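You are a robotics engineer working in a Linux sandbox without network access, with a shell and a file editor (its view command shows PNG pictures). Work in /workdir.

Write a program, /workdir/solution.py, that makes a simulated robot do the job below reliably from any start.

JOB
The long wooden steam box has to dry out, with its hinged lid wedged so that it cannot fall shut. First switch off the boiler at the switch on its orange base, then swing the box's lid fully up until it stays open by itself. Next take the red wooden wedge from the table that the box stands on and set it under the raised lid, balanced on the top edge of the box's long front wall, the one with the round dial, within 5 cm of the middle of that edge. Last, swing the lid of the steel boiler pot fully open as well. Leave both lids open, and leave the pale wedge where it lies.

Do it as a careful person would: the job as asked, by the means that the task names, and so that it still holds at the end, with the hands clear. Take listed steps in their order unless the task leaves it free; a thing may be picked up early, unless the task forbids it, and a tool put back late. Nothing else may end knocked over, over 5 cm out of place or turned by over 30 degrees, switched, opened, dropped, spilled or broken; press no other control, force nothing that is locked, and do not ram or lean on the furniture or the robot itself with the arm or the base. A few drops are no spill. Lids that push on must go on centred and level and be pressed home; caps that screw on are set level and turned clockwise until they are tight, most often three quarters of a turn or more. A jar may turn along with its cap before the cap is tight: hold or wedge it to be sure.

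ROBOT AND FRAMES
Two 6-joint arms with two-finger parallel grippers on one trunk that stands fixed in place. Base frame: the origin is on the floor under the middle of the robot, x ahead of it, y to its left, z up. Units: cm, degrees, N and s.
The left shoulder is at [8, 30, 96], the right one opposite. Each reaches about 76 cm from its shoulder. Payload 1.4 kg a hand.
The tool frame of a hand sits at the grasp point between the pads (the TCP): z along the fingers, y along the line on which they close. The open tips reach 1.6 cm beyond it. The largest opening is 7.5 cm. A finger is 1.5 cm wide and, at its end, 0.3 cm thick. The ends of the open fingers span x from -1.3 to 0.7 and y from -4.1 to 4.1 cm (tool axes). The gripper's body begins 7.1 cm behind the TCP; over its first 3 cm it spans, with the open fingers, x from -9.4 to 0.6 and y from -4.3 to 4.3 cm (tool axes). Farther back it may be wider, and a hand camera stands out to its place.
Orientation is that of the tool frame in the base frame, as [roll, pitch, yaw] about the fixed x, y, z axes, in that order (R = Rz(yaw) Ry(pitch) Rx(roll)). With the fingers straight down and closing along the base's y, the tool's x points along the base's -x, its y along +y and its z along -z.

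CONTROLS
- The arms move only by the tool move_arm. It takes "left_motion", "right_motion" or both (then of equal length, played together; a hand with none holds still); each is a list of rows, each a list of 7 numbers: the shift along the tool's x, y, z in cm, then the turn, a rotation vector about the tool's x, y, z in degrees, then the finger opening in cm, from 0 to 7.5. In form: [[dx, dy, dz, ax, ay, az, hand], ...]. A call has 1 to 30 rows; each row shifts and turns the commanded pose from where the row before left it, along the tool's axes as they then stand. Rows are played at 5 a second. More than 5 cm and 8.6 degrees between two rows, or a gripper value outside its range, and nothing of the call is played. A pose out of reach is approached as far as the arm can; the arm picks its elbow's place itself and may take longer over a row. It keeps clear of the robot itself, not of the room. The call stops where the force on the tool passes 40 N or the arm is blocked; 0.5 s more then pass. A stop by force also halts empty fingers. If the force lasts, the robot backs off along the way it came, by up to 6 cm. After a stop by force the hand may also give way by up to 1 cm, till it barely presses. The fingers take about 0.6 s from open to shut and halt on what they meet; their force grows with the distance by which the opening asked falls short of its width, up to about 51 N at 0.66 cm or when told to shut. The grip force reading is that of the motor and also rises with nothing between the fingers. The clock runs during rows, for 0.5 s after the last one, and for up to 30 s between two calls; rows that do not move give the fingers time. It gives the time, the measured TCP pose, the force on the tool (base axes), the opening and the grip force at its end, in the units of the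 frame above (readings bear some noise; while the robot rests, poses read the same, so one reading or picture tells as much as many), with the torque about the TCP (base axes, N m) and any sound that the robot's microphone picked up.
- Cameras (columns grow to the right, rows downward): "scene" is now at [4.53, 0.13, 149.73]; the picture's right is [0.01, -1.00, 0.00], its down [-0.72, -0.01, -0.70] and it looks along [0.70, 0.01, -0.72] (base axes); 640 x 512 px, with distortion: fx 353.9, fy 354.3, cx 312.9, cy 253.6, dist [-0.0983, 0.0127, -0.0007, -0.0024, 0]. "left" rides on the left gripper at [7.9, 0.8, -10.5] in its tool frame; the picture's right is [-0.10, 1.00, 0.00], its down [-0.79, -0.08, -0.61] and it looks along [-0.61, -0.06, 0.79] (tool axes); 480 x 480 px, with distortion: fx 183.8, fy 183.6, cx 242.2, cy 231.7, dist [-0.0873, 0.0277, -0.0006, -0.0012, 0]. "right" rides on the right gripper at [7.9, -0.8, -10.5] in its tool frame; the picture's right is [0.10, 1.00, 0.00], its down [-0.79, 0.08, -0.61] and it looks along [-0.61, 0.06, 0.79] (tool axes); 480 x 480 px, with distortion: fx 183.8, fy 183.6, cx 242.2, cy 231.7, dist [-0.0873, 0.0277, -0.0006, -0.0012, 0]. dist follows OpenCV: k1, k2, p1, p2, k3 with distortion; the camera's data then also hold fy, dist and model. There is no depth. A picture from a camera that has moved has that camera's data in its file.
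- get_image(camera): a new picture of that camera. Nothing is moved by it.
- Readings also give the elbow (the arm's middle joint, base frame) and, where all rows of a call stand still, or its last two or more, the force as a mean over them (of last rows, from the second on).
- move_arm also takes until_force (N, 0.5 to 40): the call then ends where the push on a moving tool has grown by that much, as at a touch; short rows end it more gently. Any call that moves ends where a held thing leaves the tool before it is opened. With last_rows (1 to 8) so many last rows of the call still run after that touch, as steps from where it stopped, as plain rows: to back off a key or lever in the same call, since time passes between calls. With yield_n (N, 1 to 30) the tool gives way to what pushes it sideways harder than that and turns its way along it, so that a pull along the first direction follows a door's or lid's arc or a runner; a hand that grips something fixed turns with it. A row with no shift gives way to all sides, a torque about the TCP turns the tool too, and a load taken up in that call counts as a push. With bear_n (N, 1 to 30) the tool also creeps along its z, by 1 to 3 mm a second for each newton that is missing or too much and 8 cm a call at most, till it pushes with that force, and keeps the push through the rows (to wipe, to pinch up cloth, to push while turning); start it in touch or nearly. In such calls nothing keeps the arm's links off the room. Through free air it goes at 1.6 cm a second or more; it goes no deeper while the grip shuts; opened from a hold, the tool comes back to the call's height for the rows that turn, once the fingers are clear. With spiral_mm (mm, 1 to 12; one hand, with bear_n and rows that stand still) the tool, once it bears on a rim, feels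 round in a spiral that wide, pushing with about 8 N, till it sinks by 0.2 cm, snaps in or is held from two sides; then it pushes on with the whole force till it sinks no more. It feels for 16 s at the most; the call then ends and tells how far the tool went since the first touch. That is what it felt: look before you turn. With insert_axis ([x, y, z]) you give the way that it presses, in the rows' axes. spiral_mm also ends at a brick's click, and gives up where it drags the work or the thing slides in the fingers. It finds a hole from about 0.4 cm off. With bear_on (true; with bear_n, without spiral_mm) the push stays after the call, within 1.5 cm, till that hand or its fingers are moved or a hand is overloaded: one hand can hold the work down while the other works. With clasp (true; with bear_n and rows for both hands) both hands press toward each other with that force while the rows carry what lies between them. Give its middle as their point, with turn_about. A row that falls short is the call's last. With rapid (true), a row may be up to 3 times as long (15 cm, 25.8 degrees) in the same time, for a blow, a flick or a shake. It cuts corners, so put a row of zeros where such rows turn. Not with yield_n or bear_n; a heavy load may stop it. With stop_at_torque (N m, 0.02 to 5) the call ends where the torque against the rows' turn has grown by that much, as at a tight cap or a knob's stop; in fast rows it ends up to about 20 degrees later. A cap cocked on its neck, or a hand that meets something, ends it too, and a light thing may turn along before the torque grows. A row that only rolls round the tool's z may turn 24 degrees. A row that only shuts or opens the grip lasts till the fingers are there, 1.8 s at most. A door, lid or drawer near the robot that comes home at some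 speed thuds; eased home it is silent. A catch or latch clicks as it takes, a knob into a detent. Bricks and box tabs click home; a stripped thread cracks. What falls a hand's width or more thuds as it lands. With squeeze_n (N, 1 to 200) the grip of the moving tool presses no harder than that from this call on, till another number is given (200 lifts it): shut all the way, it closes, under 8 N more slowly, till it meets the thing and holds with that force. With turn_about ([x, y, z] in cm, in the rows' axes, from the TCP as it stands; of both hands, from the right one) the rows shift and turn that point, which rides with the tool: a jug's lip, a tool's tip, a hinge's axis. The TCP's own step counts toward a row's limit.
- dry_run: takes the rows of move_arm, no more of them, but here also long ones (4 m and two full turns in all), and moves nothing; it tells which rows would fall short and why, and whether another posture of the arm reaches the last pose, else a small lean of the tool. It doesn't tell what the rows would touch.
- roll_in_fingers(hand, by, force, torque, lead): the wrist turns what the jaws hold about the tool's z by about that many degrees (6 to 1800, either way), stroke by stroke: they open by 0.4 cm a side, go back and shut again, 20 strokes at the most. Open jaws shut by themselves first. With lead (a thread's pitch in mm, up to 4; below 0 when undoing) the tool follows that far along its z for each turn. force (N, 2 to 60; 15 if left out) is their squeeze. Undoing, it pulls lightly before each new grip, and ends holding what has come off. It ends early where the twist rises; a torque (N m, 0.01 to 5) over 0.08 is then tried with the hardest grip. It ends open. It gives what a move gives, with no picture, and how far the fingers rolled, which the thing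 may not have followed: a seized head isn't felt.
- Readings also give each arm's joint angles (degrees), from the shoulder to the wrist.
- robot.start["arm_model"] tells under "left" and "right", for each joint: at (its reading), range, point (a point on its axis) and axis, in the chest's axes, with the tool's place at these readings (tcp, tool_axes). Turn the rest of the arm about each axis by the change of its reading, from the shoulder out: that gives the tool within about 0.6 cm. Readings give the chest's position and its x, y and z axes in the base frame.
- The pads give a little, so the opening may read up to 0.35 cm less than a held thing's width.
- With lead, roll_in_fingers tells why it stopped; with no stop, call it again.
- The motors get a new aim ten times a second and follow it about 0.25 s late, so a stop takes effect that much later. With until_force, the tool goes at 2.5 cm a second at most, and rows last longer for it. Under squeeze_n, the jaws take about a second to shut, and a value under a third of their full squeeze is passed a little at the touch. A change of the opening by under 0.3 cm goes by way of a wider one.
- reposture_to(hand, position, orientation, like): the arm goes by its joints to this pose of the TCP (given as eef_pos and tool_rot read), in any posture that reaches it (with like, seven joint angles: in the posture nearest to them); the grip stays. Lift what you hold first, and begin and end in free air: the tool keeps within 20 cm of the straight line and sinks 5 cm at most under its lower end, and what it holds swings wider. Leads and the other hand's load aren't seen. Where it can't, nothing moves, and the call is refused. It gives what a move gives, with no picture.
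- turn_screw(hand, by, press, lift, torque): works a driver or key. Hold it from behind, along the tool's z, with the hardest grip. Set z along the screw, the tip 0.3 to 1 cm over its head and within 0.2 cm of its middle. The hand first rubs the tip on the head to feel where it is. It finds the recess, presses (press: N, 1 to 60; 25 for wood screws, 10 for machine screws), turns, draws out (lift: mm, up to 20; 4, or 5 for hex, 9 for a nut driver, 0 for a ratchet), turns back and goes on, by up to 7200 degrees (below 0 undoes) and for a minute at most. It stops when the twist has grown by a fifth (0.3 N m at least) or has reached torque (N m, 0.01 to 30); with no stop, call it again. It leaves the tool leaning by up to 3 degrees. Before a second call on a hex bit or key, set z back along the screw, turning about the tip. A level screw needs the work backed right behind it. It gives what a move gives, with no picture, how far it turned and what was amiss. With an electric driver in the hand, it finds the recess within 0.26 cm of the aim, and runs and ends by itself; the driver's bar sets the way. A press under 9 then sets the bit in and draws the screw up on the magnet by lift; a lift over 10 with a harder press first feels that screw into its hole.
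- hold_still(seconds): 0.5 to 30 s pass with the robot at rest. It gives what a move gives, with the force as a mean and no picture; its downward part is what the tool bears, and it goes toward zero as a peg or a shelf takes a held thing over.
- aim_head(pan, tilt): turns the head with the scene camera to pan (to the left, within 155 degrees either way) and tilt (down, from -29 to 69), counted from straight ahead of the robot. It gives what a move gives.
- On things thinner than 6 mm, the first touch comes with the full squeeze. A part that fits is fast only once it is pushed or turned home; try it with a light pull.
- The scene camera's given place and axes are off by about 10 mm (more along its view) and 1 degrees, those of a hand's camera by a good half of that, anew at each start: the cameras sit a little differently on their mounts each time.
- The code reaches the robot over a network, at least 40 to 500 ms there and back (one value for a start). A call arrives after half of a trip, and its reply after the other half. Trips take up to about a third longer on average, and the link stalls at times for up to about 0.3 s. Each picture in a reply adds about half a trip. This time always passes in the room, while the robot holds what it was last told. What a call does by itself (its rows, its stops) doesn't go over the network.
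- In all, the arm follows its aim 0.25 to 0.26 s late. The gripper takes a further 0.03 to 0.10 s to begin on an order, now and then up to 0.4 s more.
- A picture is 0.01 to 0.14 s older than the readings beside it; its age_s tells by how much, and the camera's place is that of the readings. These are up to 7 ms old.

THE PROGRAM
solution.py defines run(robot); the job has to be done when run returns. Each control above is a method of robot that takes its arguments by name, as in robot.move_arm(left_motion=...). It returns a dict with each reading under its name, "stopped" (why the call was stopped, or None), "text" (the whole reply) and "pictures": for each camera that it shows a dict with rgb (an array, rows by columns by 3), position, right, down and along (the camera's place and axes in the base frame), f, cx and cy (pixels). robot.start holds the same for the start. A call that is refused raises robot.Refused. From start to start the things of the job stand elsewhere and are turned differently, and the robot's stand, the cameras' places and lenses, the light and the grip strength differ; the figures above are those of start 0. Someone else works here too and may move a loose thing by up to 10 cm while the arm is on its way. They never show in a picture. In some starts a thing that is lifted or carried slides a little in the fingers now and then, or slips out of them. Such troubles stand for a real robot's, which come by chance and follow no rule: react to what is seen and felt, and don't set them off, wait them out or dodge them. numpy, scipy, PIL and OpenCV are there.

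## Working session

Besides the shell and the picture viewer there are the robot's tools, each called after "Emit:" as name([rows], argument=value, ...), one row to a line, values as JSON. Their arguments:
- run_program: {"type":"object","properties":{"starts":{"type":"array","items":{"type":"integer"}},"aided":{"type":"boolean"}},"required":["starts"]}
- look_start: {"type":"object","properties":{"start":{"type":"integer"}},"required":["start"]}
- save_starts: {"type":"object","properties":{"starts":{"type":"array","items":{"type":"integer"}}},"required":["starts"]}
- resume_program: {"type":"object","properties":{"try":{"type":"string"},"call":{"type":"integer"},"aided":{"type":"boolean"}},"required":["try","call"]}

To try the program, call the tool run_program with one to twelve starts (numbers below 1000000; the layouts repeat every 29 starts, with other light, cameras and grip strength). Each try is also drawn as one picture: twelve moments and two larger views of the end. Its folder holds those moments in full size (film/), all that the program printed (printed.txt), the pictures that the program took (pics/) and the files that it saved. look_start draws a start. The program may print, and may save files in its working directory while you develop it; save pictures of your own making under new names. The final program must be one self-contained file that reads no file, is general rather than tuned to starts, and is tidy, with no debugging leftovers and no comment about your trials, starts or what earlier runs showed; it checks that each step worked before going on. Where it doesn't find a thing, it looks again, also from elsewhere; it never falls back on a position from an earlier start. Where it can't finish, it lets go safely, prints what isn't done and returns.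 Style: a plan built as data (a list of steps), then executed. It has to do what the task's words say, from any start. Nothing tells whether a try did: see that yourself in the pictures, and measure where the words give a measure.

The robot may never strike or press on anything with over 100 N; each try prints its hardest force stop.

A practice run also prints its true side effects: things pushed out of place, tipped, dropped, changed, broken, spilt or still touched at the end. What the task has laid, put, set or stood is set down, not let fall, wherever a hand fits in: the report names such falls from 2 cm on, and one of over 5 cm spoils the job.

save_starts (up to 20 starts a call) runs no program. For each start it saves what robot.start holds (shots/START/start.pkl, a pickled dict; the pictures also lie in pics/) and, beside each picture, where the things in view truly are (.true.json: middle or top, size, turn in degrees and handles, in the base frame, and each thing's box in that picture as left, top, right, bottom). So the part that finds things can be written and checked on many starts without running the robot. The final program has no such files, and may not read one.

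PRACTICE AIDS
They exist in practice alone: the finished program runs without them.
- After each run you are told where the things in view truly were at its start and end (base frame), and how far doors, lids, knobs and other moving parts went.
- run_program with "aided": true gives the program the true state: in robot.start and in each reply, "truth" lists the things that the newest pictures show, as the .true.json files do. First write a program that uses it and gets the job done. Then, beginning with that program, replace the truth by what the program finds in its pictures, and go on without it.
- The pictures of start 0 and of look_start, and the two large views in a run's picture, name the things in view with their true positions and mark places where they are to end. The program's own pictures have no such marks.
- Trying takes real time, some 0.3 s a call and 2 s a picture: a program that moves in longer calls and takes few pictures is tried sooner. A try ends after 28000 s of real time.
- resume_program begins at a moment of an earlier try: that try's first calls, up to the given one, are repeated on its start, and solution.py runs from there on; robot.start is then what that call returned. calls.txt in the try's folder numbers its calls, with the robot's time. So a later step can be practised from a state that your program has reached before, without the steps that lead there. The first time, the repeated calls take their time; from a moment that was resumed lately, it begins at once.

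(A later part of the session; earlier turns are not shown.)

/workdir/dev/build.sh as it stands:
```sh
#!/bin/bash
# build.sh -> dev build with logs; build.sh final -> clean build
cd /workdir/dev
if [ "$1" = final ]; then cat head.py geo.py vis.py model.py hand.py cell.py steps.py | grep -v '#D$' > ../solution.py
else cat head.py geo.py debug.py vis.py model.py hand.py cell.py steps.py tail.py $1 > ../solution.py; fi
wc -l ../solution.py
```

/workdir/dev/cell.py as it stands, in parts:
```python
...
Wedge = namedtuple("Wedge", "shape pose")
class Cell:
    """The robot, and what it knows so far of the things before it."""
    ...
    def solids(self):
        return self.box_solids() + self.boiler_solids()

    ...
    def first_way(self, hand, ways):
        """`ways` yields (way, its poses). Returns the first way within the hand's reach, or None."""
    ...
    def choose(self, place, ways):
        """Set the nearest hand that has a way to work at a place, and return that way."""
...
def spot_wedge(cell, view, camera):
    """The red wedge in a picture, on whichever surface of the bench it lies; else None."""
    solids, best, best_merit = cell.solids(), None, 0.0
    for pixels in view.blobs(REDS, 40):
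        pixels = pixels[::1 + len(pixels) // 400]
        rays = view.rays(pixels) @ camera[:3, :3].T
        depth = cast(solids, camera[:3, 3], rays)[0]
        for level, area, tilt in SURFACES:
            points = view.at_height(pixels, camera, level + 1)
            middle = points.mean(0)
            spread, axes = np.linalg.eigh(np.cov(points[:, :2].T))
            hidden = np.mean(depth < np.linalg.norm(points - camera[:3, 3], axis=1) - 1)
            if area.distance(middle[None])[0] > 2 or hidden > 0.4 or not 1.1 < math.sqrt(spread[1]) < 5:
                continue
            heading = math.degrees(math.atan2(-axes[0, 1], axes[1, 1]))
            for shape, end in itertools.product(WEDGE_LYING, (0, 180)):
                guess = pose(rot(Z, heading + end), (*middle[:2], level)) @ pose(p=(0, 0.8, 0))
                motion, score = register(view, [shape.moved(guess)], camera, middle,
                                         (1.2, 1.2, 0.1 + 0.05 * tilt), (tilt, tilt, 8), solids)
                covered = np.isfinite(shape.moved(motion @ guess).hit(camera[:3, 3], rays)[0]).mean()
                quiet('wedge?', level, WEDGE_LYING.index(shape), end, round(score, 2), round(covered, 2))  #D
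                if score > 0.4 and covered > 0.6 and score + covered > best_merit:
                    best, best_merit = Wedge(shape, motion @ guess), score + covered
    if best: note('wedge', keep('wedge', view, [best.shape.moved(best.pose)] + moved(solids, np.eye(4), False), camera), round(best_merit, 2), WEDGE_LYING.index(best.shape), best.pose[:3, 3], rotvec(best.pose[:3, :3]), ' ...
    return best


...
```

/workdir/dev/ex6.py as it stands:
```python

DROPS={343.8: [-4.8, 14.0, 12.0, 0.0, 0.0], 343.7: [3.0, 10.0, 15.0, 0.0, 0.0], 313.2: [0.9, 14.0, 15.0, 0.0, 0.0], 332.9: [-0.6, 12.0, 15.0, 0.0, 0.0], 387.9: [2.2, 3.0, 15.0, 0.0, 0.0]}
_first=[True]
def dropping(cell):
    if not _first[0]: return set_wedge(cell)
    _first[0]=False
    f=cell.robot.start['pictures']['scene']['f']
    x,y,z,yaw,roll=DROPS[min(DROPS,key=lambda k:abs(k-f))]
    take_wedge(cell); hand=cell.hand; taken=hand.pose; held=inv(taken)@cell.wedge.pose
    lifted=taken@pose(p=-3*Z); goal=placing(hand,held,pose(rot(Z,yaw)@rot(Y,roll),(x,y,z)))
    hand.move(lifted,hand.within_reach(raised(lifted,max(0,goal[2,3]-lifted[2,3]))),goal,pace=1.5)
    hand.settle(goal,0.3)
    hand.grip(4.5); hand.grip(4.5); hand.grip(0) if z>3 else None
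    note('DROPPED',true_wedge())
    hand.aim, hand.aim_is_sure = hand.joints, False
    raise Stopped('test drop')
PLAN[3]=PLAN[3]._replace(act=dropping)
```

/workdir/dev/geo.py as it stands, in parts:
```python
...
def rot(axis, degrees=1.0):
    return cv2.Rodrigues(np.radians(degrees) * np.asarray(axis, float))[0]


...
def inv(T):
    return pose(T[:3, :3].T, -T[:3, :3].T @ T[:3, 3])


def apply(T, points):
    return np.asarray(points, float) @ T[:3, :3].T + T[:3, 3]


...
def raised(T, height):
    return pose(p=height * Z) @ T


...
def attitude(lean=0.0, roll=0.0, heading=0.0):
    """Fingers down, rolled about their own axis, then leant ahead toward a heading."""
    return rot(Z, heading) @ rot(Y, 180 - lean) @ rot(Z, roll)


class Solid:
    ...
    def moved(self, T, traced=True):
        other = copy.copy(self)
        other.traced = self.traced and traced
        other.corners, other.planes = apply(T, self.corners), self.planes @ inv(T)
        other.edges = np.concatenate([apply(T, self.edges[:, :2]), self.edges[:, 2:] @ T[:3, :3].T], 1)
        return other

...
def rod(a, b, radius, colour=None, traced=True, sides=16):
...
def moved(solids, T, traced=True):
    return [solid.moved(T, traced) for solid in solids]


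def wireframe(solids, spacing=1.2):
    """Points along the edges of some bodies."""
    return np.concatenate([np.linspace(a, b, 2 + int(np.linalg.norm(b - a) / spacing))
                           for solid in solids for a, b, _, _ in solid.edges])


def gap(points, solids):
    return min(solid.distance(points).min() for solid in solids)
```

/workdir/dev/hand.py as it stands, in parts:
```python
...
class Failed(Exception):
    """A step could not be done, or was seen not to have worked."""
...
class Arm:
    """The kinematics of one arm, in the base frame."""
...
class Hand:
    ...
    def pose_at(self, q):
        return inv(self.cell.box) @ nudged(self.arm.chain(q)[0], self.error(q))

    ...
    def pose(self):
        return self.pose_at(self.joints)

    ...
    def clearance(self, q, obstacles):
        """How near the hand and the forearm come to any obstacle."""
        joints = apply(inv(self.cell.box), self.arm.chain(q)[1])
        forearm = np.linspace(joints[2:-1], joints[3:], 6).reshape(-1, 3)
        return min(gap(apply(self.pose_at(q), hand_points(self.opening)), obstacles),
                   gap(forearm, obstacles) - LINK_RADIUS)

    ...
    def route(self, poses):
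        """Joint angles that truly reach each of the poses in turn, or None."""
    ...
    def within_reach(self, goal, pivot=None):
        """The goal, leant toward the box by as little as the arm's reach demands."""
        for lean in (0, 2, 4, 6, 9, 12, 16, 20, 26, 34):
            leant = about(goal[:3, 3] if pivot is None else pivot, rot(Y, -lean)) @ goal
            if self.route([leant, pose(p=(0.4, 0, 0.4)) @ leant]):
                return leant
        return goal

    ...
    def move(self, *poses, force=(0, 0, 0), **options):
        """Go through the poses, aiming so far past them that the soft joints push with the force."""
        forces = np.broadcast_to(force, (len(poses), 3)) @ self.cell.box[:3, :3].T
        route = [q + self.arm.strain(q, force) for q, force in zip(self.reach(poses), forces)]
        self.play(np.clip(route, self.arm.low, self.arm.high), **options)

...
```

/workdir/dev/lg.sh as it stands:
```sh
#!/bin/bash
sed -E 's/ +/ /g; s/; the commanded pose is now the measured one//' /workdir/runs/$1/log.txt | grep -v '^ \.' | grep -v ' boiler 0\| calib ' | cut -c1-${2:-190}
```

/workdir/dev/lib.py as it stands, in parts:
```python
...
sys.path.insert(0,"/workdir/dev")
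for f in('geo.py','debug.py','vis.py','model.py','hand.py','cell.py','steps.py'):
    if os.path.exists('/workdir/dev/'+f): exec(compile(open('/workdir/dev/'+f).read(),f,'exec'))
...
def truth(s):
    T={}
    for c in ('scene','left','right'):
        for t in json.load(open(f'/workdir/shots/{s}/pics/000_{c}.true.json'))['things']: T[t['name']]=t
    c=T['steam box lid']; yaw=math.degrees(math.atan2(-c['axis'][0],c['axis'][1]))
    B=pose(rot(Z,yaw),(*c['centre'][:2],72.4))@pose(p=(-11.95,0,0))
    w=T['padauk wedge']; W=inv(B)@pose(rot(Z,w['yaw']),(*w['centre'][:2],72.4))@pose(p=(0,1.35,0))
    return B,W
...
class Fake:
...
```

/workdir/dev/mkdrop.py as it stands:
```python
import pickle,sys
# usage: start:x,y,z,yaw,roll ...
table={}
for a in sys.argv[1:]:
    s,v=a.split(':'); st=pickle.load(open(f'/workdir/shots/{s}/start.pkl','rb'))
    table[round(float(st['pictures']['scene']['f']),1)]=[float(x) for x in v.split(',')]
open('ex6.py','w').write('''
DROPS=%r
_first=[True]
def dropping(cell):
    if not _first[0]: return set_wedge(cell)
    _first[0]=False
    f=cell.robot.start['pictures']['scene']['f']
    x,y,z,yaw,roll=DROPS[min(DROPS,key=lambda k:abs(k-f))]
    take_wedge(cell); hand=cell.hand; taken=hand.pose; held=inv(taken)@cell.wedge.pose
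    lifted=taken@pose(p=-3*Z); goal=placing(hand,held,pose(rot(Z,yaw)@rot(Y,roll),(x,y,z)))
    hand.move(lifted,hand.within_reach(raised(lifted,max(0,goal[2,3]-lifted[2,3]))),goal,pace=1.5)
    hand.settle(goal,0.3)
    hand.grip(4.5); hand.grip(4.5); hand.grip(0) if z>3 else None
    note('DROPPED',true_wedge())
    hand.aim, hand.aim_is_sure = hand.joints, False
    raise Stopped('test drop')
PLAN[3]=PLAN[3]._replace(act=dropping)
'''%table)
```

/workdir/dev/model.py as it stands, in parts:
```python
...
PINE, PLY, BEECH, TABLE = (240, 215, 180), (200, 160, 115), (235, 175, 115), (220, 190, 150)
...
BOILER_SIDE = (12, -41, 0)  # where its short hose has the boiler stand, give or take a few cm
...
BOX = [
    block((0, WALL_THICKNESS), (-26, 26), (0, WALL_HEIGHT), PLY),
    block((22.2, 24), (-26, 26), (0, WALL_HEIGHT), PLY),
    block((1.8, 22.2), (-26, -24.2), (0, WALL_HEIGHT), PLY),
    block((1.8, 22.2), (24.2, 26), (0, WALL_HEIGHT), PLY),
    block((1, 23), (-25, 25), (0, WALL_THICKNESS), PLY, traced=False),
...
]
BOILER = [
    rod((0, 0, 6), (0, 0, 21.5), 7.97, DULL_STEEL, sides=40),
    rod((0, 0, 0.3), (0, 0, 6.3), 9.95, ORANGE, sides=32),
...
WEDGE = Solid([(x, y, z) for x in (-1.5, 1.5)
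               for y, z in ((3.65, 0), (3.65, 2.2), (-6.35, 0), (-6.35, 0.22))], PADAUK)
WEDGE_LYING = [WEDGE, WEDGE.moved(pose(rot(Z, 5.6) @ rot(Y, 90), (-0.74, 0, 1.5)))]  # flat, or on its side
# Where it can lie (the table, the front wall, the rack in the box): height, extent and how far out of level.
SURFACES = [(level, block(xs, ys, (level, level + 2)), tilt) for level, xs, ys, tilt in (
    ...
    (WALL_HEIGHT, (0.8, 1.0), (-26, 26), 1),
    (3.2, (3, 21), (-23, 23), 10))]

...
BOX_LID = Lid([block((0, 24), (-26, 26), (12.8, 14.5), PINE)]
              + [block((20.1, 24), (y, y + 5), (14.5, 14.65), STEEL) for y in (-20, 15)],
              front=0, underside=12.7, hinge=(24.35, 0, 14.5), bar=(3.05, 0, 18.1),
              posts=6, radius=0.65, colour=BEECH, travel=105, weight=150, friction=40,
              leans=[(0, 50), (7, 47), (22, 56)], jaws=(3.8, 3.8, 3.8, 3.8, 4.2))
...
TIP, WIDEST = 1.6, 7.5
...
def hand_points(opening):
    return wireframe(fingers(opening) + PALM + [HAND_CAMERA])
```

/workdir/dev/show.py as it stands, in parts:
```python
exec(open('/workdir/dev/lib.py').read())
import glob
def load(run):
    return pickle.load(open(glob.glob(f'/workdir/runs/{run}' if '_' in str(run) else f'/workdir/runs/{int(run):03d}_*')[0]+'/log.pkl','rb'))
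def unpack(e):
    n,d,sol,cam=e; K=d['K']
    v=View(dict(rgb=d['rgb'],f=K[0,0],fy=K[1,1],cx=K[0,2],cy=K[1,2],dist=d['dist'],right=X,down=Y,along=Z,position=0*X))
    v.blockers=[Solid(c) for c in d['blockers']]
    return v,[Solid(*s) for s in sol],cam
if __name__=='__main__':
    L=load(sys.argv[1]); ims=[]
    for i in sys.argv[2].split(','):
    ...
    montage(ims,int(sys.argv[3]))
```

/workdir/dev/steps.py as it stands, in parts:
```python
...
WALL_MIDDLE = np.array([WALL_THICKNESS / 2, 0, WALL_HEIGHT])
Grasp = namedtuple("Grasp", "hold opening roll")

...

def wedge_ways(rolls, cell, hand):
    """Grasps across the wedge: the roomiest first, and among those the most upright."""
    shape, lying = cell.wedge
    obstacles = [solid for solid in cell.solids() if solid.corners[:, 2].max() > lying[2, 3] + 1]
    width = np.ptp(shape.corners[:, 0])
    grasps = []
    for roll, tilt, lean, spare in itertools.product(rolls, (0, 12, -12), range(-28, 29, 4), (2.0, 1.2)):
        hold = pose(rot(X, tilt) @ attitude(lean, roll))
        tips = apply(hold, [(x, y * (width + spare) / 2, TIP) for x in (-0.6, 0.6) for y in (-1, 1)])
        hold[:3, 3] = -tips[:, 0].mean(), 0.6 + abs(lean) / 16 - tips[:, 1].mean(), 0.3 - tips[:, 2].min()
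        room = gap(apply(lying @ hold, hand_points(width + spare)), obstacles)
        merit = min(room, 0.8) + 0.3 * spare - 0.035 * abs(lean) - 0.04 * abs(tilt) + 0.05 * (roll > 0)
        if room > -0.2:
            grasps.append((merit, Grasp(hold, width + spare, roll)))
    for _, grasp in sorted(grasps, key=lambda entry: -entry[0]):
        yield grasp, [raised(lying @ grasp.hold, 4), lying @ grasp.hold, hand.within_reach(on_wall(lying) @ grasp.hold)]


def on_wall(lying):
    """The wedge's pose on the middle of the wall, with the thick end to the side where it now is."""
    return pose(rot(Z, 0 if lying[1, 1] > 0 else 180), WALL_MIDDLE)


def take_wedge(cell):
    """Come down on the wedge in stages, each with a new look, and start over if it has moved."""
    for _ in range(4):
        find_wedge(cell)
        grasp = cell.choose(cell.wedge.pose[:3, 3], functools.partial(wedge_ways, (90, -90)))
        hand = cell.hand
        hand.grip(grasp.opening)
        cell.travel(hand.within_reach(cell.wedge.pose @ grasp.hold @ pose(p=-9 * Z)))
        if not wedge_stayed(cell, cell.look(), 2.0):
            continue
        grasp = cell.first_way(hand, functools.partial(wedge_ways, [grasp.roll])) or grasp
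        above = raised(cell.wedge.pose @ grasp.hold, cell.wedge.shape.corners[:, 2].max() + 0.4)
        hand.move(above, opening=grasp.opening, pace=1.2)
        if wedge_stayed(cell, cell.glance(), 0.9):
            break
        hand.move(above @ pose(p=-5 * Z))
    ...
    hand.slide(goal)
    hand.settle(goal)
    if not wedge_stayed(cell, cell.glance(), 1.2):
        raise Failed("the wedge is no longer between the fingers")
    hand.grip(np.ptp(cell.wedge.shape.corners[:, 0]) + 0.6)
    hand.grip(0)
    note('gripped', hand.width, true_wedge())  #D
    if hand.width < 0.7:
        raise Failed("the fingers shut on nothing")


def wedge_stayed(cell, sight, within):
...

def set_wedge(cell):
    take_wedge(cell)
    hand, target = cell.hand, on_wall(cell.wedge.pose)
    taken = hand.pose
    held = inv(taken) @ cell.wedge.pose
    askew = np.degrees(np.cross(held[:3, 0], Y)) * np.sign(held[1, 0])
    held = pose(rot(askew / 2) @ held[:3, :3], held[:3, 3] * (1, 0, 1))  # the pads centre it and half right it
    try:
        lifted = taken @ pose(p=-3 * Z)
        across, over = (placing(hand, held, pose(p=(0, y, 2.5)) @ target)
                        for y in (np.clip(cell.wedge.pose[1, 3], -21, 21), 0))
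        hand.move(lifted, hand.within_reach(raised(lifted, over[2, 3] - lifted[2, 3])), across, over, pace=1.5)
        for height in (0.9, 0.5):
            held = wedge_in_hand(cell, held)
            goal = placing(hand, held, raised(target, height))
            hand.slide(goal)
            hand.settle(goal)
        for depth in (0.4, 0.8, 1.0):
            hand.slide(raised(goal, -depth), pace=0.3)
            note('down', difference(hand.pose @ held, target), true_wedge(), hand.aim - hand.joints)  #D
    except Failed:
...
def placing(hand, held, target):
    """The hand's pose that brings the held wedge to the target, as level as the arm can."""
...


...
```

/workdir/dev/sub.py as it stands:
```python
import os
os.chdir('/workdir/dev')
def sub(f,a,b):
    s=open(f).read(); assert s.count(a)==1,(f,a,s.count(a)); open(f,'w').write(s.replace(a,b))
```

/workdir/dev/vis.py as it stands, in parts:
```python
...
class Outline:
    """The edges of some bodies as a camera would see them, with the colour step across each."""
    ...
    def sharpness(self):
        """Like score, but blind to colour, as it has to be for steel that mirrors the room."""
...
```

View /tmp/v.png

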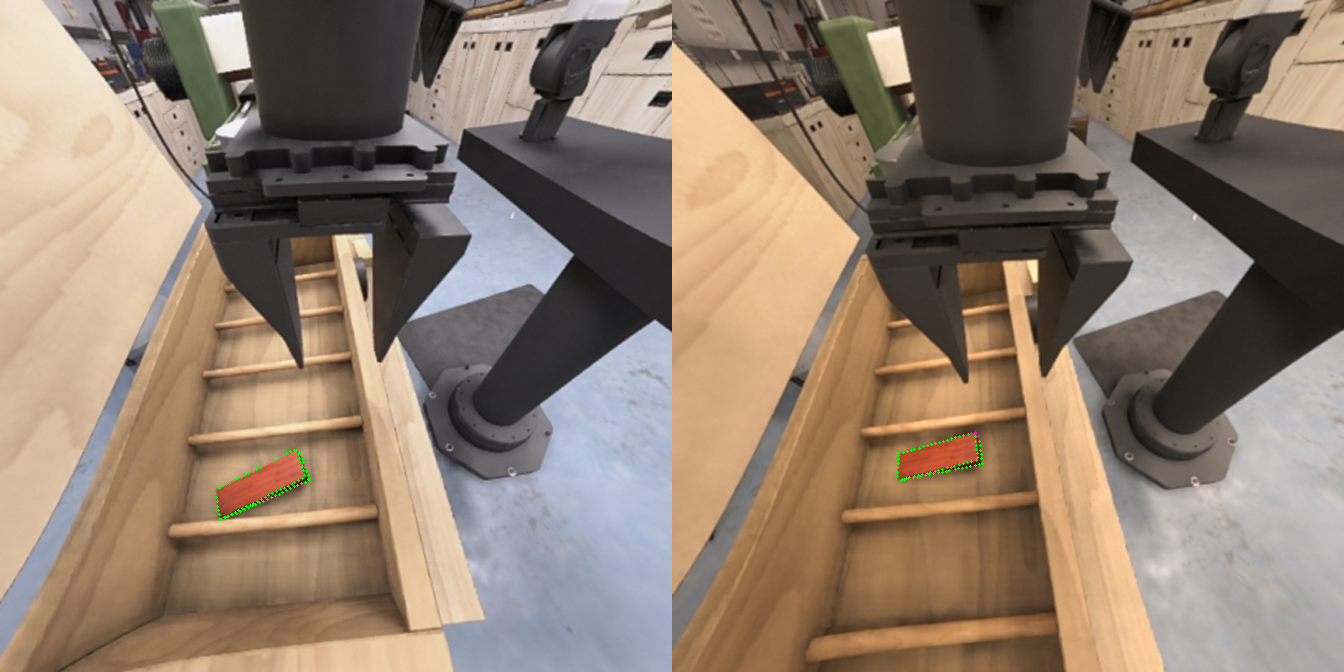

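```bash
cd /workdir/dev; ./lg.sh 009_start9 200 | sed -n '/gripped/,$p' | head -22; grep -n "" ../runs/009_start9/calls.txt | sed -n '70,80p' | cut -c1-260; grep -l "held thing left" ../runs/*/log.txt; cat /tmp/t3.py
```

```text
124.6 c56 gripped 2.92 [-4.65 23.75 -0. 0. 1. ]
127.7 c57 !! None stopped in row 11 (left hand): the held thing left the tool
127.7 c57 FAILED set the red wedge on the box's front wall it slipped out of the left hand
131.0 c59 == set the red wedge on the box's front wall
131.0 c59 look #18 [0.6] [ 0.01 -0.11 -0.07 -0.29 -0.05 -0.03]
131.0 c59 wedge #19 1.75 0 [-2.71 24.11 0. ] [-0.23 -0.25 1.45] true [-2.57 24.15 -0. 1. 0. ]
131.0 c59 chose left 1 [-10. 23. 98. -1. 84. -94.] [ 28. 31. 130. 37. 96. -60.]
134.3 c60 travel (-3, 0, 3) [3.69 3.62 3.62]
136.8 c61 look #20 [0.6] [-0.04 0.06 -0.04 -0.28 -0.08 0.13]
136.8 c61 wedge #21 1.77 0 [-2.66 24.14 -0.09] [-0.56 -0.59 0.86] true [-2.57 24.15 -0. 1. 0. ]
136.8 c61 chose left 1 [-10. 24. 98. -1. 84. -94.] [ 28. 31. 130. 37. 96. -60.]
141.1 c62 wedge #22 1.64 0 [-2.63 24.16 -0.09] [-0.71 -0.7 0.85] true [-2.57 24.15 -0. 1. 0. ]
141.1 c62 grasp [-3.23 26.03 2.4 ] [ 0.35 -0.01 -0.94] 4.2
143.8 c63 settled [-0.04 0.01 -0.01 0.21 0.22 0.08] dq [ 0. 0.07 -0.3 -0.6 -0.33 -0.04]
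146.7 c65 settled [ 0.1 0.01 -0.01 0.11 -0.31 -0.12] dq [-0.01 -0.08 0.11 -0.33 -0.38 -0.13]
146.7 c65 wedge #23 1.67 0 [-2.71 24.16 -0.13] [-0.65 -0.23 0.83] true [-2.57 24.15 -0. 1. 0. ]
151.5 c67 gripped 3.25 [-2.4 24.15 -0. 2. 1. ]
153.8 c68 !! None stopped in row 7 (left hand): the held thing left the tool
153.8 c68 FAILED set the red wedge on the box's front wall it slipped out of the left hand
157.0 c70 == set the red wedge on the box's front wall
157.0 c70 look #24 [0.6] [ 0.04 -0.13 -0.03 0.05 -0.08 -0.09]
157.0 c70 wedge #25 1.8 0 [-2.74 24.05 -0.07] [-0.28 -0.7 2.58] true [-2.72 24.05 -0. 3. 0. ]
70:70 120.2 s move_arm
71:71 120.7 s get_image
72:72 123.0 s move_arm
73:73 124.6 s move_arm
74:74 127.7 s move_arm
75:75 129.2 s move_arm
76:76 131.0 s move_arm
77:77 131.4 s get_image
78:78 134.3 s move_arm
79:79 136.8 s move_arm
80:80 137.2 s get_image
../runs/008_start18/log.txt
../runs/009_start9/log.txt
../runs/015_start7/log.txt
exec(open('/workdir/dev/lib.py').read())
for k in (0,1,2,3,12,18,26):
  for d in ((0,0),(2,-1.5),(-2,1.5)):
    B,W=truth(k)
    cell=Cell(Fake(k)); cell.box=pose(p=(*d,0))@B; cell.boiler=pose(p=BOILER_SIDE); cell.rest=cell.look=lambda:0
    out=[]
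    for lid in (BOX_LID,POT_LID):
        t=time.time(); LOG.clear()
        try: cell.choose(apply(cell.frame(lid), lid.bar), functools.partial(lid_ways, lid))
        except Failed as f: LOG.append('FAIL')
        out.append('%s %s %.1fs'%(LOG[-2].strip()[:50],LOG[-1][9:24],time.time()-t))
    print(k,d,*out,sep=' | ')
```

```bash
cd /workdir/dev; cat > /tmp/d.py <<'EOF'
exec(open('/workdir/dev/show.py').read().split("if __name__")[0])
views=[]
for run in ('018_start16','018_start21','017_start22'):
    for i,e in enumerate(load(run)):
        if e[0] in('left','scene') and i>8:
            v,sol,cam=unpack(e); views.append((v,cam))
views=views[::2]; print(len(views))
for y0 in (-18,-9,0,9,18):
    best=[]
    for y in np.arange(y0-2,y0+2.1,0.5):
        for z in np.arange(3,6.1,0.5):
            sol=[rod((1.8,y,z),(22.2,y,z),0.6,PINE,sides=8)]+moved(BOX[:5],np.eye(4),False)
            best.append((np.mean([Outline(v,sol,cam,3,0).sharpness() for v,cam in views[:8]]),y,z))
    print(np.array(sorted(best)[-3:]).ravel())
EOF
python3 /tmp/d.py
```

```text
16
[  0.   -16.     5.5    0.   -16.     6.     0.05 -17.5    6.  ]
[ 0.44 -8.5   4.    0.44 -9.5   3.5   0.44 -9.    3.5 ]
[ 0.46  0.    4.    0.46 -0.5   3.    0.47 -0.5   3.5 ]
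[0.49 9.   3.5  0.5  9.   4.5  0.51 9.5  4.5 ]
[ 0.61 18.    3.5   0.61 18.    4.5   0.71 18.    4.  ]
```

```bash
cd /workdir/dev; cat > /tmp/f.py <<'EOF'
exec(open('/workdir/dev/lib.py').read())
RACK=[rod((1.8,y,4),(22.2,y,4),0.6,sides=8) for y in range(-18,19,9)]
def ways(rolls,tilts,cell,hand):
    shape, lying = cell.wedge
    obstacles = [solid for solid in cell.solids()+RACK if solid.corners[:, 2].max() > lying[2, 3] + 1]
    width = np.ptp(shape.corners[:, 0])
    grasps = []
    for roll, tilt, lean, spare in itertools.product(rolls, tilts, range(-28, 29, 7), (2.0, 1.2)):
        hold = pose(rot(X, tilt) @ attitude(lean, roll))
        tips = apply(hold, [(x, y * (width + spare) / 2, TIP) for x in (-0.6, 0.6) for y in (-1, 1)])
        hold[:3, 3] = -tips[:, 0].mean(), 0.6 + abs(lean) / 16 - tips[:, 1].mean(), 0.3 - tips[:, 2].min()
        room = gap(apply(lying @ hold, hand_points(width + spare)), obstacles)
        merit = min(room, 0.8) + 0.3 * spare - 0.035 * abs(lean) - 0.04 * abs(tilt) + 0.05 * (roll > 0)
        if room > -0.2:
            grasps.append((merit, Grasp(hold, width + spare, (roll,tilt,lean,round(room,1)))))
    ways.n=len(grasps)
    for _, grasp in sorted(grasps, key=lambda entry: -entry[0]):
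        for end in (0,180):
            yield grasp, [raised(lying @ grasp.hold, 4), lying @ grasp.hold, hand.within_reach(pose(rot(Z,end),WALL_MIDDLE) @ grasp.hold)]
for k in (8,16):
    B,W=truth(k)
    cell=Cell(Fake(k)); cell.box=B; cell.boiler=pose(p=BOILER_SIDE); cell.rest=cell.look=lambda:0; cell.angles[BOX_LID]=105
    for x,y,z,h in ((12.4,13.9,1.8,107),(11.4,3.6,1.8,94),(7,4.5,1.8,80),(10,13.5,1.8,-90),(8,4.5,1.8,50),(4,5,1.8,0),(7,5,1.8,15),(12,5,1.8,0),(17,5,1.8,0),(5,10,4.6,0)):
        cell.wedge=Wedge(WEDGE,pose(rot(Z,h),(x,y,z))); t=time.time()
        g=cell.first_way(cell.hands[0],functools.partial(ways,(90,-90),(0,12,-12,24,-24,36,-36)))
        print(k,(x,y,z,h),ways.n,g and g.roll,'%.1fs'%(time.time()-t))
EOF
python3 /tmp/f.py
```

```text
8 (12.4, 13.9, 1.8, 107) 12 (90, -36, -21, np.float64(0.3)) 1.0s
8 (11.4, 3.6, 1.8, 94) 19 (90, -36, -7, np.float64(0.4)) 1.9s
8 (7, 4.5, 1.8, 80) 45 (90, -12, 0, np.float64(0.6)) 0.5s
8 (10, 13.5, 1.8, -90) 4 (-90, 36, 0, np.float64(0.3)) 0.9s
8 (8, 4.5, 1.8, 50) 32 (90, 0, 0, np.float64(-0.1)) 0.6s
8 (4, 5, 1.8, 0) 18 None 4.7s
8 (7, 5, 1.8, 15) 57 (90, 0, 0, np.float64(-0.1)) 1.0s
8 (12, 5, 1.8, 0) 166 (-90, 0, 0, np.float64(1.1)) 0.6s
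8 (17, 5, 1.8, 0) 105 (90, 0, 14, np.float64(1.3)) 0.9s
8 (5, 10, 4.6, 0) 60 (90, 0, -7, np.float64(-0.0)) 2.1s
16 (12.4, 13.9, 1.8, 107) 12 (90, -36, -21, np.float64(0.3)) 1.4s
16 (11.4, 3.6, 1.8, 94) 19 (90, -36, -7, np.float64(0.4)) 1.9s
16 (7, 4.5, 1.8, 80) 45 (90, -12, 0, np.float64(0.6)) 0.5s
16 (10, 13.5, 1.8, -90) 4 (-90, 36, 0, np.float64(0.3)) 0.9s
16 (8, 4.5, 1.8, 50) 32 None 5.5s
16 (4, 5, 1.8, 0) 18 None 5.3s
16 (7, 5, 1.8, 15) 57 None 12.3s
16 (12, 5, 1.8, 0) 166 (90, 0, 14, np.float64(1.3)) 1.9s
16 (17, 5, 1.8, 0) 105 (90, 0, 28, np.float64(0.4)) 5.4s
16 (5, 10, 4.6, 0) 60 None 11.4s
```

```bash
cd /workdir/dev; cp -r /workdir/dev /tmp/dev_bak_017; cat > /tmp/e.py <<'EOF'
from sub import *
s=open('steps.py').read()
a=s.index('def wedge_ways'); b=s.index('def take_wedge')
s=s[:a]+'''def wedge_ways(rolls, cell, hand):
    """Grasps across the wedge: the roomiest first, and among those the most upright."""
    shape, lying = cell.wedge
    obstacles = [solid for solid in cell.solids() + RACK if solid.corners[:, 2].max() > lying[2, 3] + 1]
    width = np.ptp(shape.corners[:, 0])
    targets = sorted((pose(rot(Z, end), WALL_MIDDLE) for end in (0, 180)), key=lambda T: -T[1, 1] * lying[1, 1])
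    grasps = []
    for roll, tilt, lean, spare in itertools.product(rolls, range(-36, 37, 12), range(-28, 29, 4), (2.0, 1.2)):
        hold = pose(rot(X, tilt) @ attitude(lean, roll))
        tips = apply(hold, [(x, y * (width + spare) / 2, TIP) for x in (-0.6, 0.6) for y in (-1, 1)])
        hold[:3, 3] = -tips[:, 0].mean(), 0.6 + abs(lean) / 16 - tips[:, 1].mean(), 0.3 - tips[:, 2].min()
        room = gap(apply(lying @ hold, hand_points(width + spare)), obstacles)
        merit = min(room, 0.8) + 0.3 * spare - 0.035 * abs(lean) - 0.04 * abs(tilt) + 0.1 * (roll > 0)
        if room > -0.2:
            grasps.append((merit, (hold, width + spare, roll, rot(Y, -lean) @ Z)))
    for target, (_, parts) in itertools.product(targets, sorted(grasps, key=lambda entry: -entry[0])[:40]):
        grasp = Grasp(*parts, target)
        yield grasp, [raised(lying @ grasp.hold, 4), lying @ grasp.hold, hand.within_reach(target @ grasp.hold)]


'''+s[b:]
open('steps.py','w').write(s)
sub('steps.py','"hold opening roll")','"hold opening roll way_out target")')
sub('steps.py','cell.wedge.pose @ grasp.hold @ pose(p=-9 * Z)','cell.wedge.pose @ pose(p=9 * grasp.way_out) @ grasp.hold')
sub('steps.py','''        raise Failed("the fingers shut on nothing")
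''','''        raise Failed("the fingers shut on nothing")
    return grasp
''')
s=open('steps.py').read()
a=s.index('def set_wedge'); b=s.index('        for height in (0.9, 0.5):')
s=s[:a]+'''def carry(cell, grasp, held):
    """Lift the wedge beside the wall, away from the table's edge, and follow the wall's top to its middle."""
    hand, (shape, lying) = cell.hand, cell.wedge
    lifted = pose(p=3 * lying[:3, :3] @ grasp.way_out) @ hand.pose
    across, over = (placing(hand, held, pose(p=(0, y, 2.5)) @ grasp.target) for y in (np.clip(lying[1, 3], -21, 21), 0))
    inward = np.clip(-apply(lifted @ held, shape.corners)[:, 0].max() - 1.9, 0, 2)
    beside = hand.within_reach(pose(p=(inward, 0, over[2, 3] - lifted[2, 3])) @ lifted)
    hand.move(lifted, beside, across, over, pace=1.5)


def set_wedge(cell):
    grasp = take_wedge(cell)
    hand, target = cell.hand, grasp.target
    taken = hand.pose
    held = inv(taken) @ cell.wedge.pose
    askew = np.degrees(np.cross(held[:3, 0], Y)) * np.sign(held[1, 0])
    held = pose(rot(askew / 2) @ held[:3, :3], held[:3, 3] * (1, 0, 1))  # the pads centre it and half right it
    try:
        carry(cell, grasp, held)
'''+s[b:]
open('steps.py','w').write(s)
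sub('model.py','''BOILER = [
''','''RACK = [rod((1.8, y, 4), (22.2, y, 4), 0.6, sides=8) for y in range(-18, 19, 9)]
BOILER = [
''')
sub('model.py',"(3.2, (3, 21), (-23, 23), 10)","(2.4, (3, 21), (-23, 23), 10)")
sub('model.py',"the rack in the box","the box's floor and rack")
sub('cell.py',"0.1 + 0.05 * tilt","0.07 + 0.08 * tilt")
EOF
PYTHONPATH=$PYTHONPATH:/workdir/dev python3 /tmp/e.py; grep -n on_wall *.py
cat > /tmp/c.py <<'EOF'
exec(open('/workdir/dev/lib.py').read())
for k in (0,2,8,9,10,11,12,16,18,19,26):
    B,W=truth(k)
    cell=Cell(Fake(k)); cell.box=B; cell.boiler=pose(p=BOILER_SIDE); cell.rest=cell.look=lambda:0; cell.angles[BOX_LID]=105
    cell.wedge=Wedge(WEDGE,W); t=time.time()
    g=cell.choose(W[:3,3],functools.partial(wedge_ways,(90,-90))); dt=time.time()-t
    hand=cell.hand; q=hand.route([W@g.hold])[0]; hand.aim=q; hand.opening=2.95
    j=np.zeros(7); j[Arm.JOINTS]=q; cell.readings=dict(cell.readings); cell.readings[hand.side+'_joint angles']=j
    def play(route,**kw):
        qs=[p for a,b in zip([q]+list(route),route) for p in np.linspace(a,b,8)]
        print(k,'%.1fs'%dt,g.roll,W[:2,3],np.array([min(hand.clearance(p,BOX[:4]),gap(wireframe([WEDGE.moved(hand.pose_at(p)@inv(g.hold))]),BOX[:4])) for p in qs])[7:24].round(1), np.array([(hand.pose_at(p)@inv(g.hold))[0,3] for p in qs[8:16:2]]).round(1))
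    hand.play=play
    carry(cell,g,inv(g.hold))
EOF
python3 /tmp/c.py
```

```text
0 0.5s 90 [-4.75 21.15] [1.6 1.6 1.1 1.7 1.5 1.6 1.6 1.6 2.5 2.5 2.5 2.6 2.6 2.6 2.6 2.5 2.5] [-5.2 -4.2 -3.6 -3.4]
2 0.5s 90 [-4.75 22.65] [1.6 1.6 1.1 1.7 1.5 1.5 1.6 1.6 2.5 2.5 2.5 2.6 2.6 2.6 2.6 2.5 2.5] [-5.2 -4.2 -3.6 -3.3]
8 0.5s 90 [-4.75 14.35] [1.6 1.6 1.1 1.7 1.5 1.5 1.6 1.6 2.5 2.5 2.5 2.6 2.6 2.6 2.6 2.5 2.5] [-5.2 -4.1 -3.5 -3.3]
9 0.6s 90 [-4.75 23.75] [1.6 1.6 1.  1.6 1.5 1.5 1.6 1.6 2.5 2.5 2.5 2.6 2.6 2.6 2.6 2.5 2.5] [-5.2 -4.1 -3.5 -3.3]
10 0.5s 90 [-4.75  8.75] [1.6 1.6 1.1 1.7 1.5 1.6 1.6 1.6 2.5 2.5 2.5 2.6 2.6 2.6 2.6 2.5 2.5] [-5.2 -4.2 -3.6 -3.4]
11 0.5s 90 [-4.75 24.35] [1.6 1.6 1.1 1.7 1.5 1.5 1.6 1.6 2.5 2.5 2.5 2.6 2.6 2.6 2.6 2.5 2.5] [-5.2 -4.2 -3.6 -3.3]
12 0.5s 90 [-4.75  8.55] [1.6 1.6 1.1 1.7 1.5 1.5 1.6 1.6 2.5 2.5 2.5 2.6 2.6 2.6 2.6 2.5 2.5] [-5.2 -4.2 -3.6 -3.3]
16 0.5s 90 [-4.75 13.85] [1.6 1.6 1.1 1.7 1.5 1.6 1.6 1.6 2.5 2.5 2.5 2.6 2.6 2.6 2.6 2.5 2.5] [-5.2 -4.2 -3.6 -3.4]
18 0.6s -90 [-4.74 22.99] [1.6 1.6 1.1 1.8 1.7 1.7 1.8 1.7 2.5 2.5 2.5 2.5 2.5 2.5 2.5 2.5 2.5] [-5.2 -4.3 -3.7 -3.4]
19 0.5s 90 [-4.75 10.35] [1.6 1.6 1.1 1.7 1.5 1.5 1.6 1.6 2.5 2.5 2.5 2.6 2.6 2.6 2.6 2.5 2.5] [-5.2 -4.2 -3.5 -3.3]
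26 0.5s 90 [-2.45 18.35] [1.6 1.6 1.3 1.3 1.2 1.2 1.3 1.6 2.5 2.5 2.5 2.6 2.6 2.6 2.6 2.5 2.5] [-3.5 -3.  -2.9 -3.1]
```

```bash
cd /workdir/dev; python3 mkdrop.py 15:-3.4,14,12,0,0 16:3,10,15,0,0 20:3,12,15,0,0 21:2.2,3,15,0,0 22:-4,14,7,0,0; ./build.sh ex6.py
```

```text
1366 ../solution.py
```

Emit:
run_program(starts=[15,16,20,21,22], aided=true)

```text
start 15: the program ran to its end; ended at 183 s after 128 calls; force stops 0; side effects: padauk wedge tipped; picture: runs/019_start15/film.png
truly, at the start (base frame, cm): steam boiler switch middle [47.9, -28.0, 77.9], turned to 50.0 degrees (shut 0.0, open 50.0); steam box lid middle [62.9, 13.0, 86.0], turned to -0.0 degrees (shut 0.0, open 105.0); padauk wedge middle [46.2, 26.0, 73.5], turned 0.0 degrees; boiler lid middle [62.7, -28.0, 94.7], turned to -0.0 degrees (shut 0.0, open 110.0); pine wedge middle [46.5, -15.0, 73.5], turned 0.0 degrees
truly, at the end (base frame, cm): steam boiler switch middle [48.0, -28.0, 76.3], turned to 0.1 degrees (shut 0.0, open 50.0); steam box lid middle [77.7, 13.0, 99.1], turned to 105.0 degrees (shut 0.0, open 105.0); padauk wedge middle [51.8, 12.3, 85.1], turned -180.0 degrees; boiler lid middle [74.6, -28.0, 102.7], turned to 110.0 degrees (shut 0.0, open 110.0); pine wedge middle [46.5, -15.0, 73.5], turned 0.0 degrees
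truly, parts that move: steam boiler switch turns from 0 (shut) to 50 (open) degrees: 50 at the start, 0.1 to 50 on the way, 0.1 at the end; steam box lid turns from 0 (shut) to 105 (open) degrees: -0 at the start, -0 to 105 on the way, 105 at the end; boiler lid turns from 0 (shut) to 110 (open) degrees: -0 at the start, -0 to 110 on the way, 110 at the end
Trying to set the red wedge on the box's front wall: test drop.
check failed set the red wedge on the box's front wall

start 16: the program ran to its end; ended at 192 s after 99 calls; force stops 0; side effects: padauk wedge tipped; padauk wedge was dropped, not set down; padauk wedge was let fall 10 cm into its place; picture: runs/019_start16/film.png
truly, at the start (base frame, cm): steam boiler switch middle [47.9, -28.0, 77.9], turned to 50.0 degrees (shut 0.0, open 50.0); steam box lid middle [62.9, 13.0, 86.0], turned to -0.0 degrees (shut 0.0, open 105.0); padauk wedge middle [46.2, 25.5, 73.5], turned 0.0 degrees; boiler lid middle [62.7, -28.0, 94.7], turned to -0.0 degrees (shut 0.0, open 110.0); pine wedge middle [46.5, -15.5, 73.5], turned 0.0 degrees
truly, at the end (base frame, cm): steam boiler switch middle [48.0, -28.0, 76.3], turned to 0.1 degrees (shut 0.0, open 50.0); steam box lid middle [77.7, 13.0, 99.1], turned to 105.0 degrees (shut 0.0, open 105.0); padauk wedge middle [62.5, 27.6, 75.7], turned 152.0 degrees; boiler lid middle [62.7, -28.0, 94.7], turned to -0.0 degrees (shut 0.0, open 110.0); pine wedge middle [46.5, -15.5, 73.5], turned 0.0 degrees
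truly, parts that move: steam boiler switch turns from 0 (shut) to 50 (open) degrees: 50 at the start, 0.1 to 50 on the way, 0.1 at the end; steam box lid turns from 0 (shut) to 105 (open) degrees: -0 at the start, -0 to 105 on the way, 105 at the end; boiler lid turns from 0 (shut) to 110 (open) degrees: -0 at the start, -0 to -0 on the way, -0 at the end
Trying to set the red wedge on the box's front wall: test drop.
check failed set the red wedge on the box's front wall
Trying to set the red wedge on the box's front wall: neither hand reaches there.
check failed set the red wedge on the box's front wall
Trying to set the red wedge on the box's front wall: neither hand reaches there.
check failed set the red wedge on the box's front wall
Trying to set the red wedge on the box's front wall: neither hand reaches there.
check failed set the red wedge on the box's front wall
Not done: set the red wedge on the box's front wall.
Not done: swing the pot's lid fully open.

start 20: the program ran to its end; ended at 141 s after 80 calls; force stops 0; side effects: padauk wedge was dropped, not set down; padauk wedge was let fall 12 cm into its place; picture: runs/019_start20/film.png
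truly, at the start (base frame, cm): steam boiler switch middle [42.9, -28.0, 77.9], turned to 50.0 degrees (shut 0.0, open 50.0); steam box lid middle [57.9, 13.0, 86.0], turned to -0.0 degrees (shut 0.0, open 105.0); padauk wedge middle [41.2, 23.1, 73.5], turned 0.0 degrees; boiler lid middle [57.7, -28.0, 94.7], turned to -0.0 degrees (shut 0.0, open 110.0); pine wedge middle [41.5, -17.9, 73.5], turned 0.0 degrees
truly, at the end (base frame, cm): steam boiler switch middle [43.0, -28.0, 76.3], turned to 0.1 degrees (shut 0.0, open 50.0); steam box lid middle [72.7, 13.0, 99.1], turned to 105.0 degrees (shut 0.0, open 105.0); padauk wedge middle [55.7, 24.9, 75.3], turned -96.0 degrees; boiler lid middle [57.7, -28.0, 94.7], turned to -0.0 degrees (shut 0.0, open 110.0); pine wedge middle [41.5, -17.9, 73.5], turned 0.0 degrees
truly, parts that move: steam boiler switch turns from 0 (shut) to 50 (open) degrees: 50 at the start, 0.1 to 50 on the way, 0.1 at the end; steam box lid turns from 0 (shut) to 105 (open) degrees: -0 at the start, -0 to 105 on the way, 105 at the end; boiler lid turns from 0 (shut) to 110 (open) degrees: -0 at the start, -0 to -0 on the way, -0 at the end
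Trying to set the red wedge on the box's front wall: test drop.
check failed set the red wedge on the box's front wall
Trying to set the red wedge on the box's front wall: the left hand cannot reach.
check failed set the red wedge on the box's front wall
Trying to set the red wedge on the box's front wall: neither hand reaches there.
check failed set the red wedge on the box's front wall
Trying to set the red wedge on the box's front wall: neither hand reaches there.
check failed set the red wedge on the box's front wall
Not done: set the red wedge on the box's front wall.
Not done: swing the pot's lid fully open.

start 21: the program ran to its end; ended at 161 s after 88 calls; force stops 0; side effects: padauk wedge was dropped, not set down; padauk wedge was let fall 11 cm into its place; picture: runs/019_start21/film.png
truly, at the start (base frame, cm): steam boiler switch middle [47.9, -23.0, 77.9], turned to 50.0 degrees (shut 0.0, open 50.0); steam box lid middle [62.9, 18.0, 86.0], turned to -0.0 degrees (shut 0.0, open 105.0); padauk wedge middle [46.2, 29.4, 73.5], turned 0.0 degrees; boiler lid middle [62.7, -23.0, 94.7], turned to -0.0 degrees (shut 0.0, open 110.0); pine wedge middle [46.5, -11.6, 73.5], turned 0.0 degrees
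truly, at the end (base frame, cm): steam boiler switch middle [48.0, -23.0, 76.3], turned to 0.1 degrees (shut 0.0, open 50.0); steam box lid middle [77.7, 18.0, 99.1], turned to 105.0 degrees (shut 0.0, open 105.0); padauk wedge middle [65.3, 21.3, 75.3], turned -77.0 degrees; boiler lid middle [62.7, -23.0, 94.7], turned to -0.0 degrees (shut 0.0, open 110.0); pine wedge middle [46.5, -11.6, 73.5], turned 0.0 degrees
truly, parts that move: steam boiler switch turns from 0 (shut) to 50 (open) degrees: 50 at the start, 0.1 to 50 on the way, 0.1 at the end; steam box lid turns from 0 (shut) to 105 (open) degrees: -0 at the start, -0 to 105 on the way, 105 at the end; boiler lid turns from 0 (shut) to 110 (open) degrees: -0 at the start, -0 to -0 on the way, -0 at the end
Trying to set the red wedge on the box's front wall: test drop.
check failed set the red wedge on the box's front wall
Trying to set the red wedge on the box's front wall: neither hand reaches there.
check failed set the red wedge on the box's front wall
Trying to set the red wedge on the box's front wall: neither hand reaches there.
check failed set the red wedge on the box's front wall
Trying to set the red wedge on the box's front wall: neither hand reaches there.
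check failed set the red wedge on the box's front wall
Not done: set the red wedge on the box's front wall.
Not done: swing the pot's lid fully open.

start 22: the program ran to its end; ended at 212 s after 135 calls; force stops 0; side effects: none; picture: runs/019_start22/film.png
truly, at the start (base frame, cm): steam boiler switch middle [42.9, -28.0, 77.9], turned to 50.0 degrees (shut 0.0, open 50.0); steam box lid middle [57.9, 13.0, 86.0], turned to -0.0 degrees (shut 0.0, open 105.0); padauk wedge middle [41.2, 25.8, 73.5], turned 0.0 degrees; boiler lid middle [57.7, -28.0, 94.7], turned to -0.0 degrees (shut 0.0, open 110.0); pine wedge middle [41.5, -15.2, 73.5], turned 0.0 degrees
truly, at the end (base frame, cm): steam boiler switch middle [43.0, -28.0, 76.3], turned to 0.1 degrees (shut 0.0, open 50.0); steam box lid middle [72.7, 13.0, 99.1], turned to 105.0 degrees (shut 0.0, open 105.0); padauk wedge middle [46.8, 11.9, 86.1], turned -1.0 degrees; boiler lid middle [69.6, -28.0, 102.7], turned to 110.0 degrees (shut 0.0, open 110.0); pine wedge middle [41.5, -15.2, 73.5], turned 0.0 degrees
truly, parts that move: steam boiler switch turns from 0 (shut) to 50 (open) degrees: 50 at the start, 0.1 to 50 on the way, 0.1 at the end; steam box lid turns from 0 (shut) to 105 (open) degrees: -0 at the start, -0 to 105 on the way, 105 at the end; boiler lid turns from 0 (shut) to 110 (open) degrees: -0 at the start, -0 to 110 on the way, 110 at the end
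Trying to set the red wedge on the box's front wall: test drop.
check failed set the red wedge on the box's front wall
```

```bash
cd /workdir/dev; for s in 16 21; do ./lg.sh 019_start$s 200 | sed -n '/DROPPED/,$p' | grep -m1 "wedge #"; done; ./lg.sh 019_start20 200 | sed -n '/DROPPED/,$p' | head -22;  ./lg.sh 019_start15 200 | sed -n '/DROPPED/,/released/p' | grep -v "look\|settled"
```

```text
112.6 c49 wedge #17 1.79 1 [10.42 14.38 0.07] [ -0.23 0.06 105.07] true [ 10.92 13.41 2.2 152. 90. ]
101.4 c54 wedge #17 1.71 0 [15.49 3.48 2.1 ] [ -3.75 -1.45 -78.26] true [ 15.67 3.6 1.8 -77. 0. ]
 99.4 c45 DROPPED [ 11.09 11.76 1.8 -96. 0. ]
 99.4 c45 FAILED set the red wedge on the box's front wall test drop
102.3 c47 look #16 [0.79] [ 0.25 -0.22 -0.08 -0.22 0.47 0.11]
102.3 c47 wedge #17 1.64 0 [ 8.42 12.28 3.09] [-16.5 3.12 84.12] true [ 11.09 11.76 1.8 -96. 0. ]
102.3 c47 == set the red wedge on the box's front wall
102.3 c47 look #18 [0.78] [ 0.03 -0.02 0.02 -0.04 0.1 0.04]
102.3 c47 wedge #19 1.64 0 [ 8.4 12.3 3.15] [-15.93 3.54 84.02] true [ 11.09 11.76 1.8 -96. 0. ]
102.3 c47 chose left 1 [ 3. 40. 56. 54. 83. -64.] [26. 61. 77. 61. 92. -2.]
109.1 c49 travel (0, 0, 7) [6.7 2.94 2.94]
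114.0 c50 look #20 [0.79] [-0.03 -0.2 -0.11 0.09 0.07 0.02]
114.0 c50 wedge #21 1.54 0 [10.27 11.91 2.69] [ -2.91 1.24 -96. ] true [ 11.09 11.76 1.8 -96. 0. ]
114.0 c50 FAILED set the red wedge on the box's front wall the left hand cannot reach
118.6 c51 look #22 [0.83] [ 0.04 0. 0.07 0.08 -0.15 0.09]
118.6 c51 wedge #23 1.56 0 [10.27 11.87 2.8 ] [ -2.97 -2.2 -96.13] true [ 11.09 11.76 1.8 -96. 0. ]
118.6 c51 == set the red wedge on the box's front wall
118.6 c51 look #24 [0.83] [ 0.03 0. 0.04 0.03 -0.11 0.05]
118.6 c51 wedge #25 1.62 0 [10.25 11.91 2.79] [ -1.64 -0.83 -95.75] true [ 11.09 11.76 1.8 -96. 0. ]
118.6 c51 FAILED set the red wedge on the box's front wall neither hand reaches there
126.7 c52 look #26 [0.82] [ 0.01 0.05 0.03 -0.04 0.01 0.12]
126.7 c52 wedge #27 1.62 0 [10.33 11.92 2.74] [ -1.04 -1.37 -95.45] true [ 11.09 11.76 1.8 -96. 0. ]
126.7 c52 == set the red wedge on the box's front wall
126.7 c52 look #28 [0.81] [ 0.01 0.03 0.04 -0.02 -0.03 0.08]
 88.1 c43 DROPPED [ -3.65 11.78 -1. 167. 169. ]
 88.1 c43 FAILED set the red wedge on the box's front wall test drop
 90.6 c45 wedge #17 1.8 0 [-3.23 14.18 -0. ] [ 0.47 -0.27 -12.88] true [ -3.65 11.78 -1. 167. 169. ]
 90.6 c45 == set the red wedge on the box's front wall
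 90.6 c45 wedge #19 1.78 0 [-3.24 14.17 -0. ] [ 0.41 -0.29 -12.85] true [ -3.65 11.78 -1. 167. 169. ]
 90.6 c45 chose left 1 [ 9. 29. 79. 6. 92. -95.] [ 28. 38. 119. 45. 100. -64.]
 96.2 c47 travel (-3, 0, 3) [4.29 2.6 2.6 ]
 98.4 c48 wedge #21 1.79 0 [-3.21 14.19 -0.05] [ 0.3 -0.39 -13.12] true [ -3.65 11.78 -1. 167. 169. ]
 98.4 c48 chose left 1 [ 9. 30. 79. 6. 92. -95.] [ 28. 38. 119. 45. 100. -64.]
102.3 c49 wedge #22 1.68 0 [-3.24 14.11 0.01] [ 0.13 -1.2 -12.96] true [ -3.65 11.78 -1. 167. 169. ]
102.3 c49 grasp [-3.36 15.77 2.54] [ 0.29 -0.06 -0.96] 5.0
105.3 c51 wedge #23 1.59 0 [-3.15 14.38 0.04] [ -1.12 -0.14 -13.33] true [ -3.65 11.78 -1. 167. 169. ]
109.0 c53 gripped 3.17 [ -3.73 11.78 -0.9 168. 169. ]
115.3 c54 in hand #25 0.73 [-0.25 -0.19 0.27 -0.09 1.37 -0.71] at [ 0.9 -0.27 15.21] [0.92 0.71 0.85] true [ 0.77 -2.35 14. -179. 168. ] 2.96
117.9 c56 in hand #27 0.7 [-0.03 -0.01 0.05 0.1 -0.24 0.03] at [ 0.79 -0.31 13.5 ] [-0.1 0.34 -0.23] true [ 0.65 -2.35 12.4 -180. 169. ] 2.96
121.1 c58 down [ 0.03 -0.09 0.2 0.04 -0.37 -0.15] [ 0.85 -2.05 11.7 -180. 169. ] [-0.03 0.4 -0.02 -0.13 0.01 0.32]
122.2 c59 down [ 0.08 0.07 0.15 0.04 -0.37 0.05] [ 0.85 -2.05 11.7 -180. 169. ] [-0.15 0.82 0.55 -0.85 -0.42 0.27]
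123.4 c60 down [ 0.08 -0.02 0.08 0.04 -0.37 -0.05] [ 0.85 -2.05 11.7 -180. 169. ] [-0.01 1.26 1.05 -1.47 -0.61 0.17]
125.8 c62 released [ 0.85 -2.05 11.6 -180. 169. ]
```

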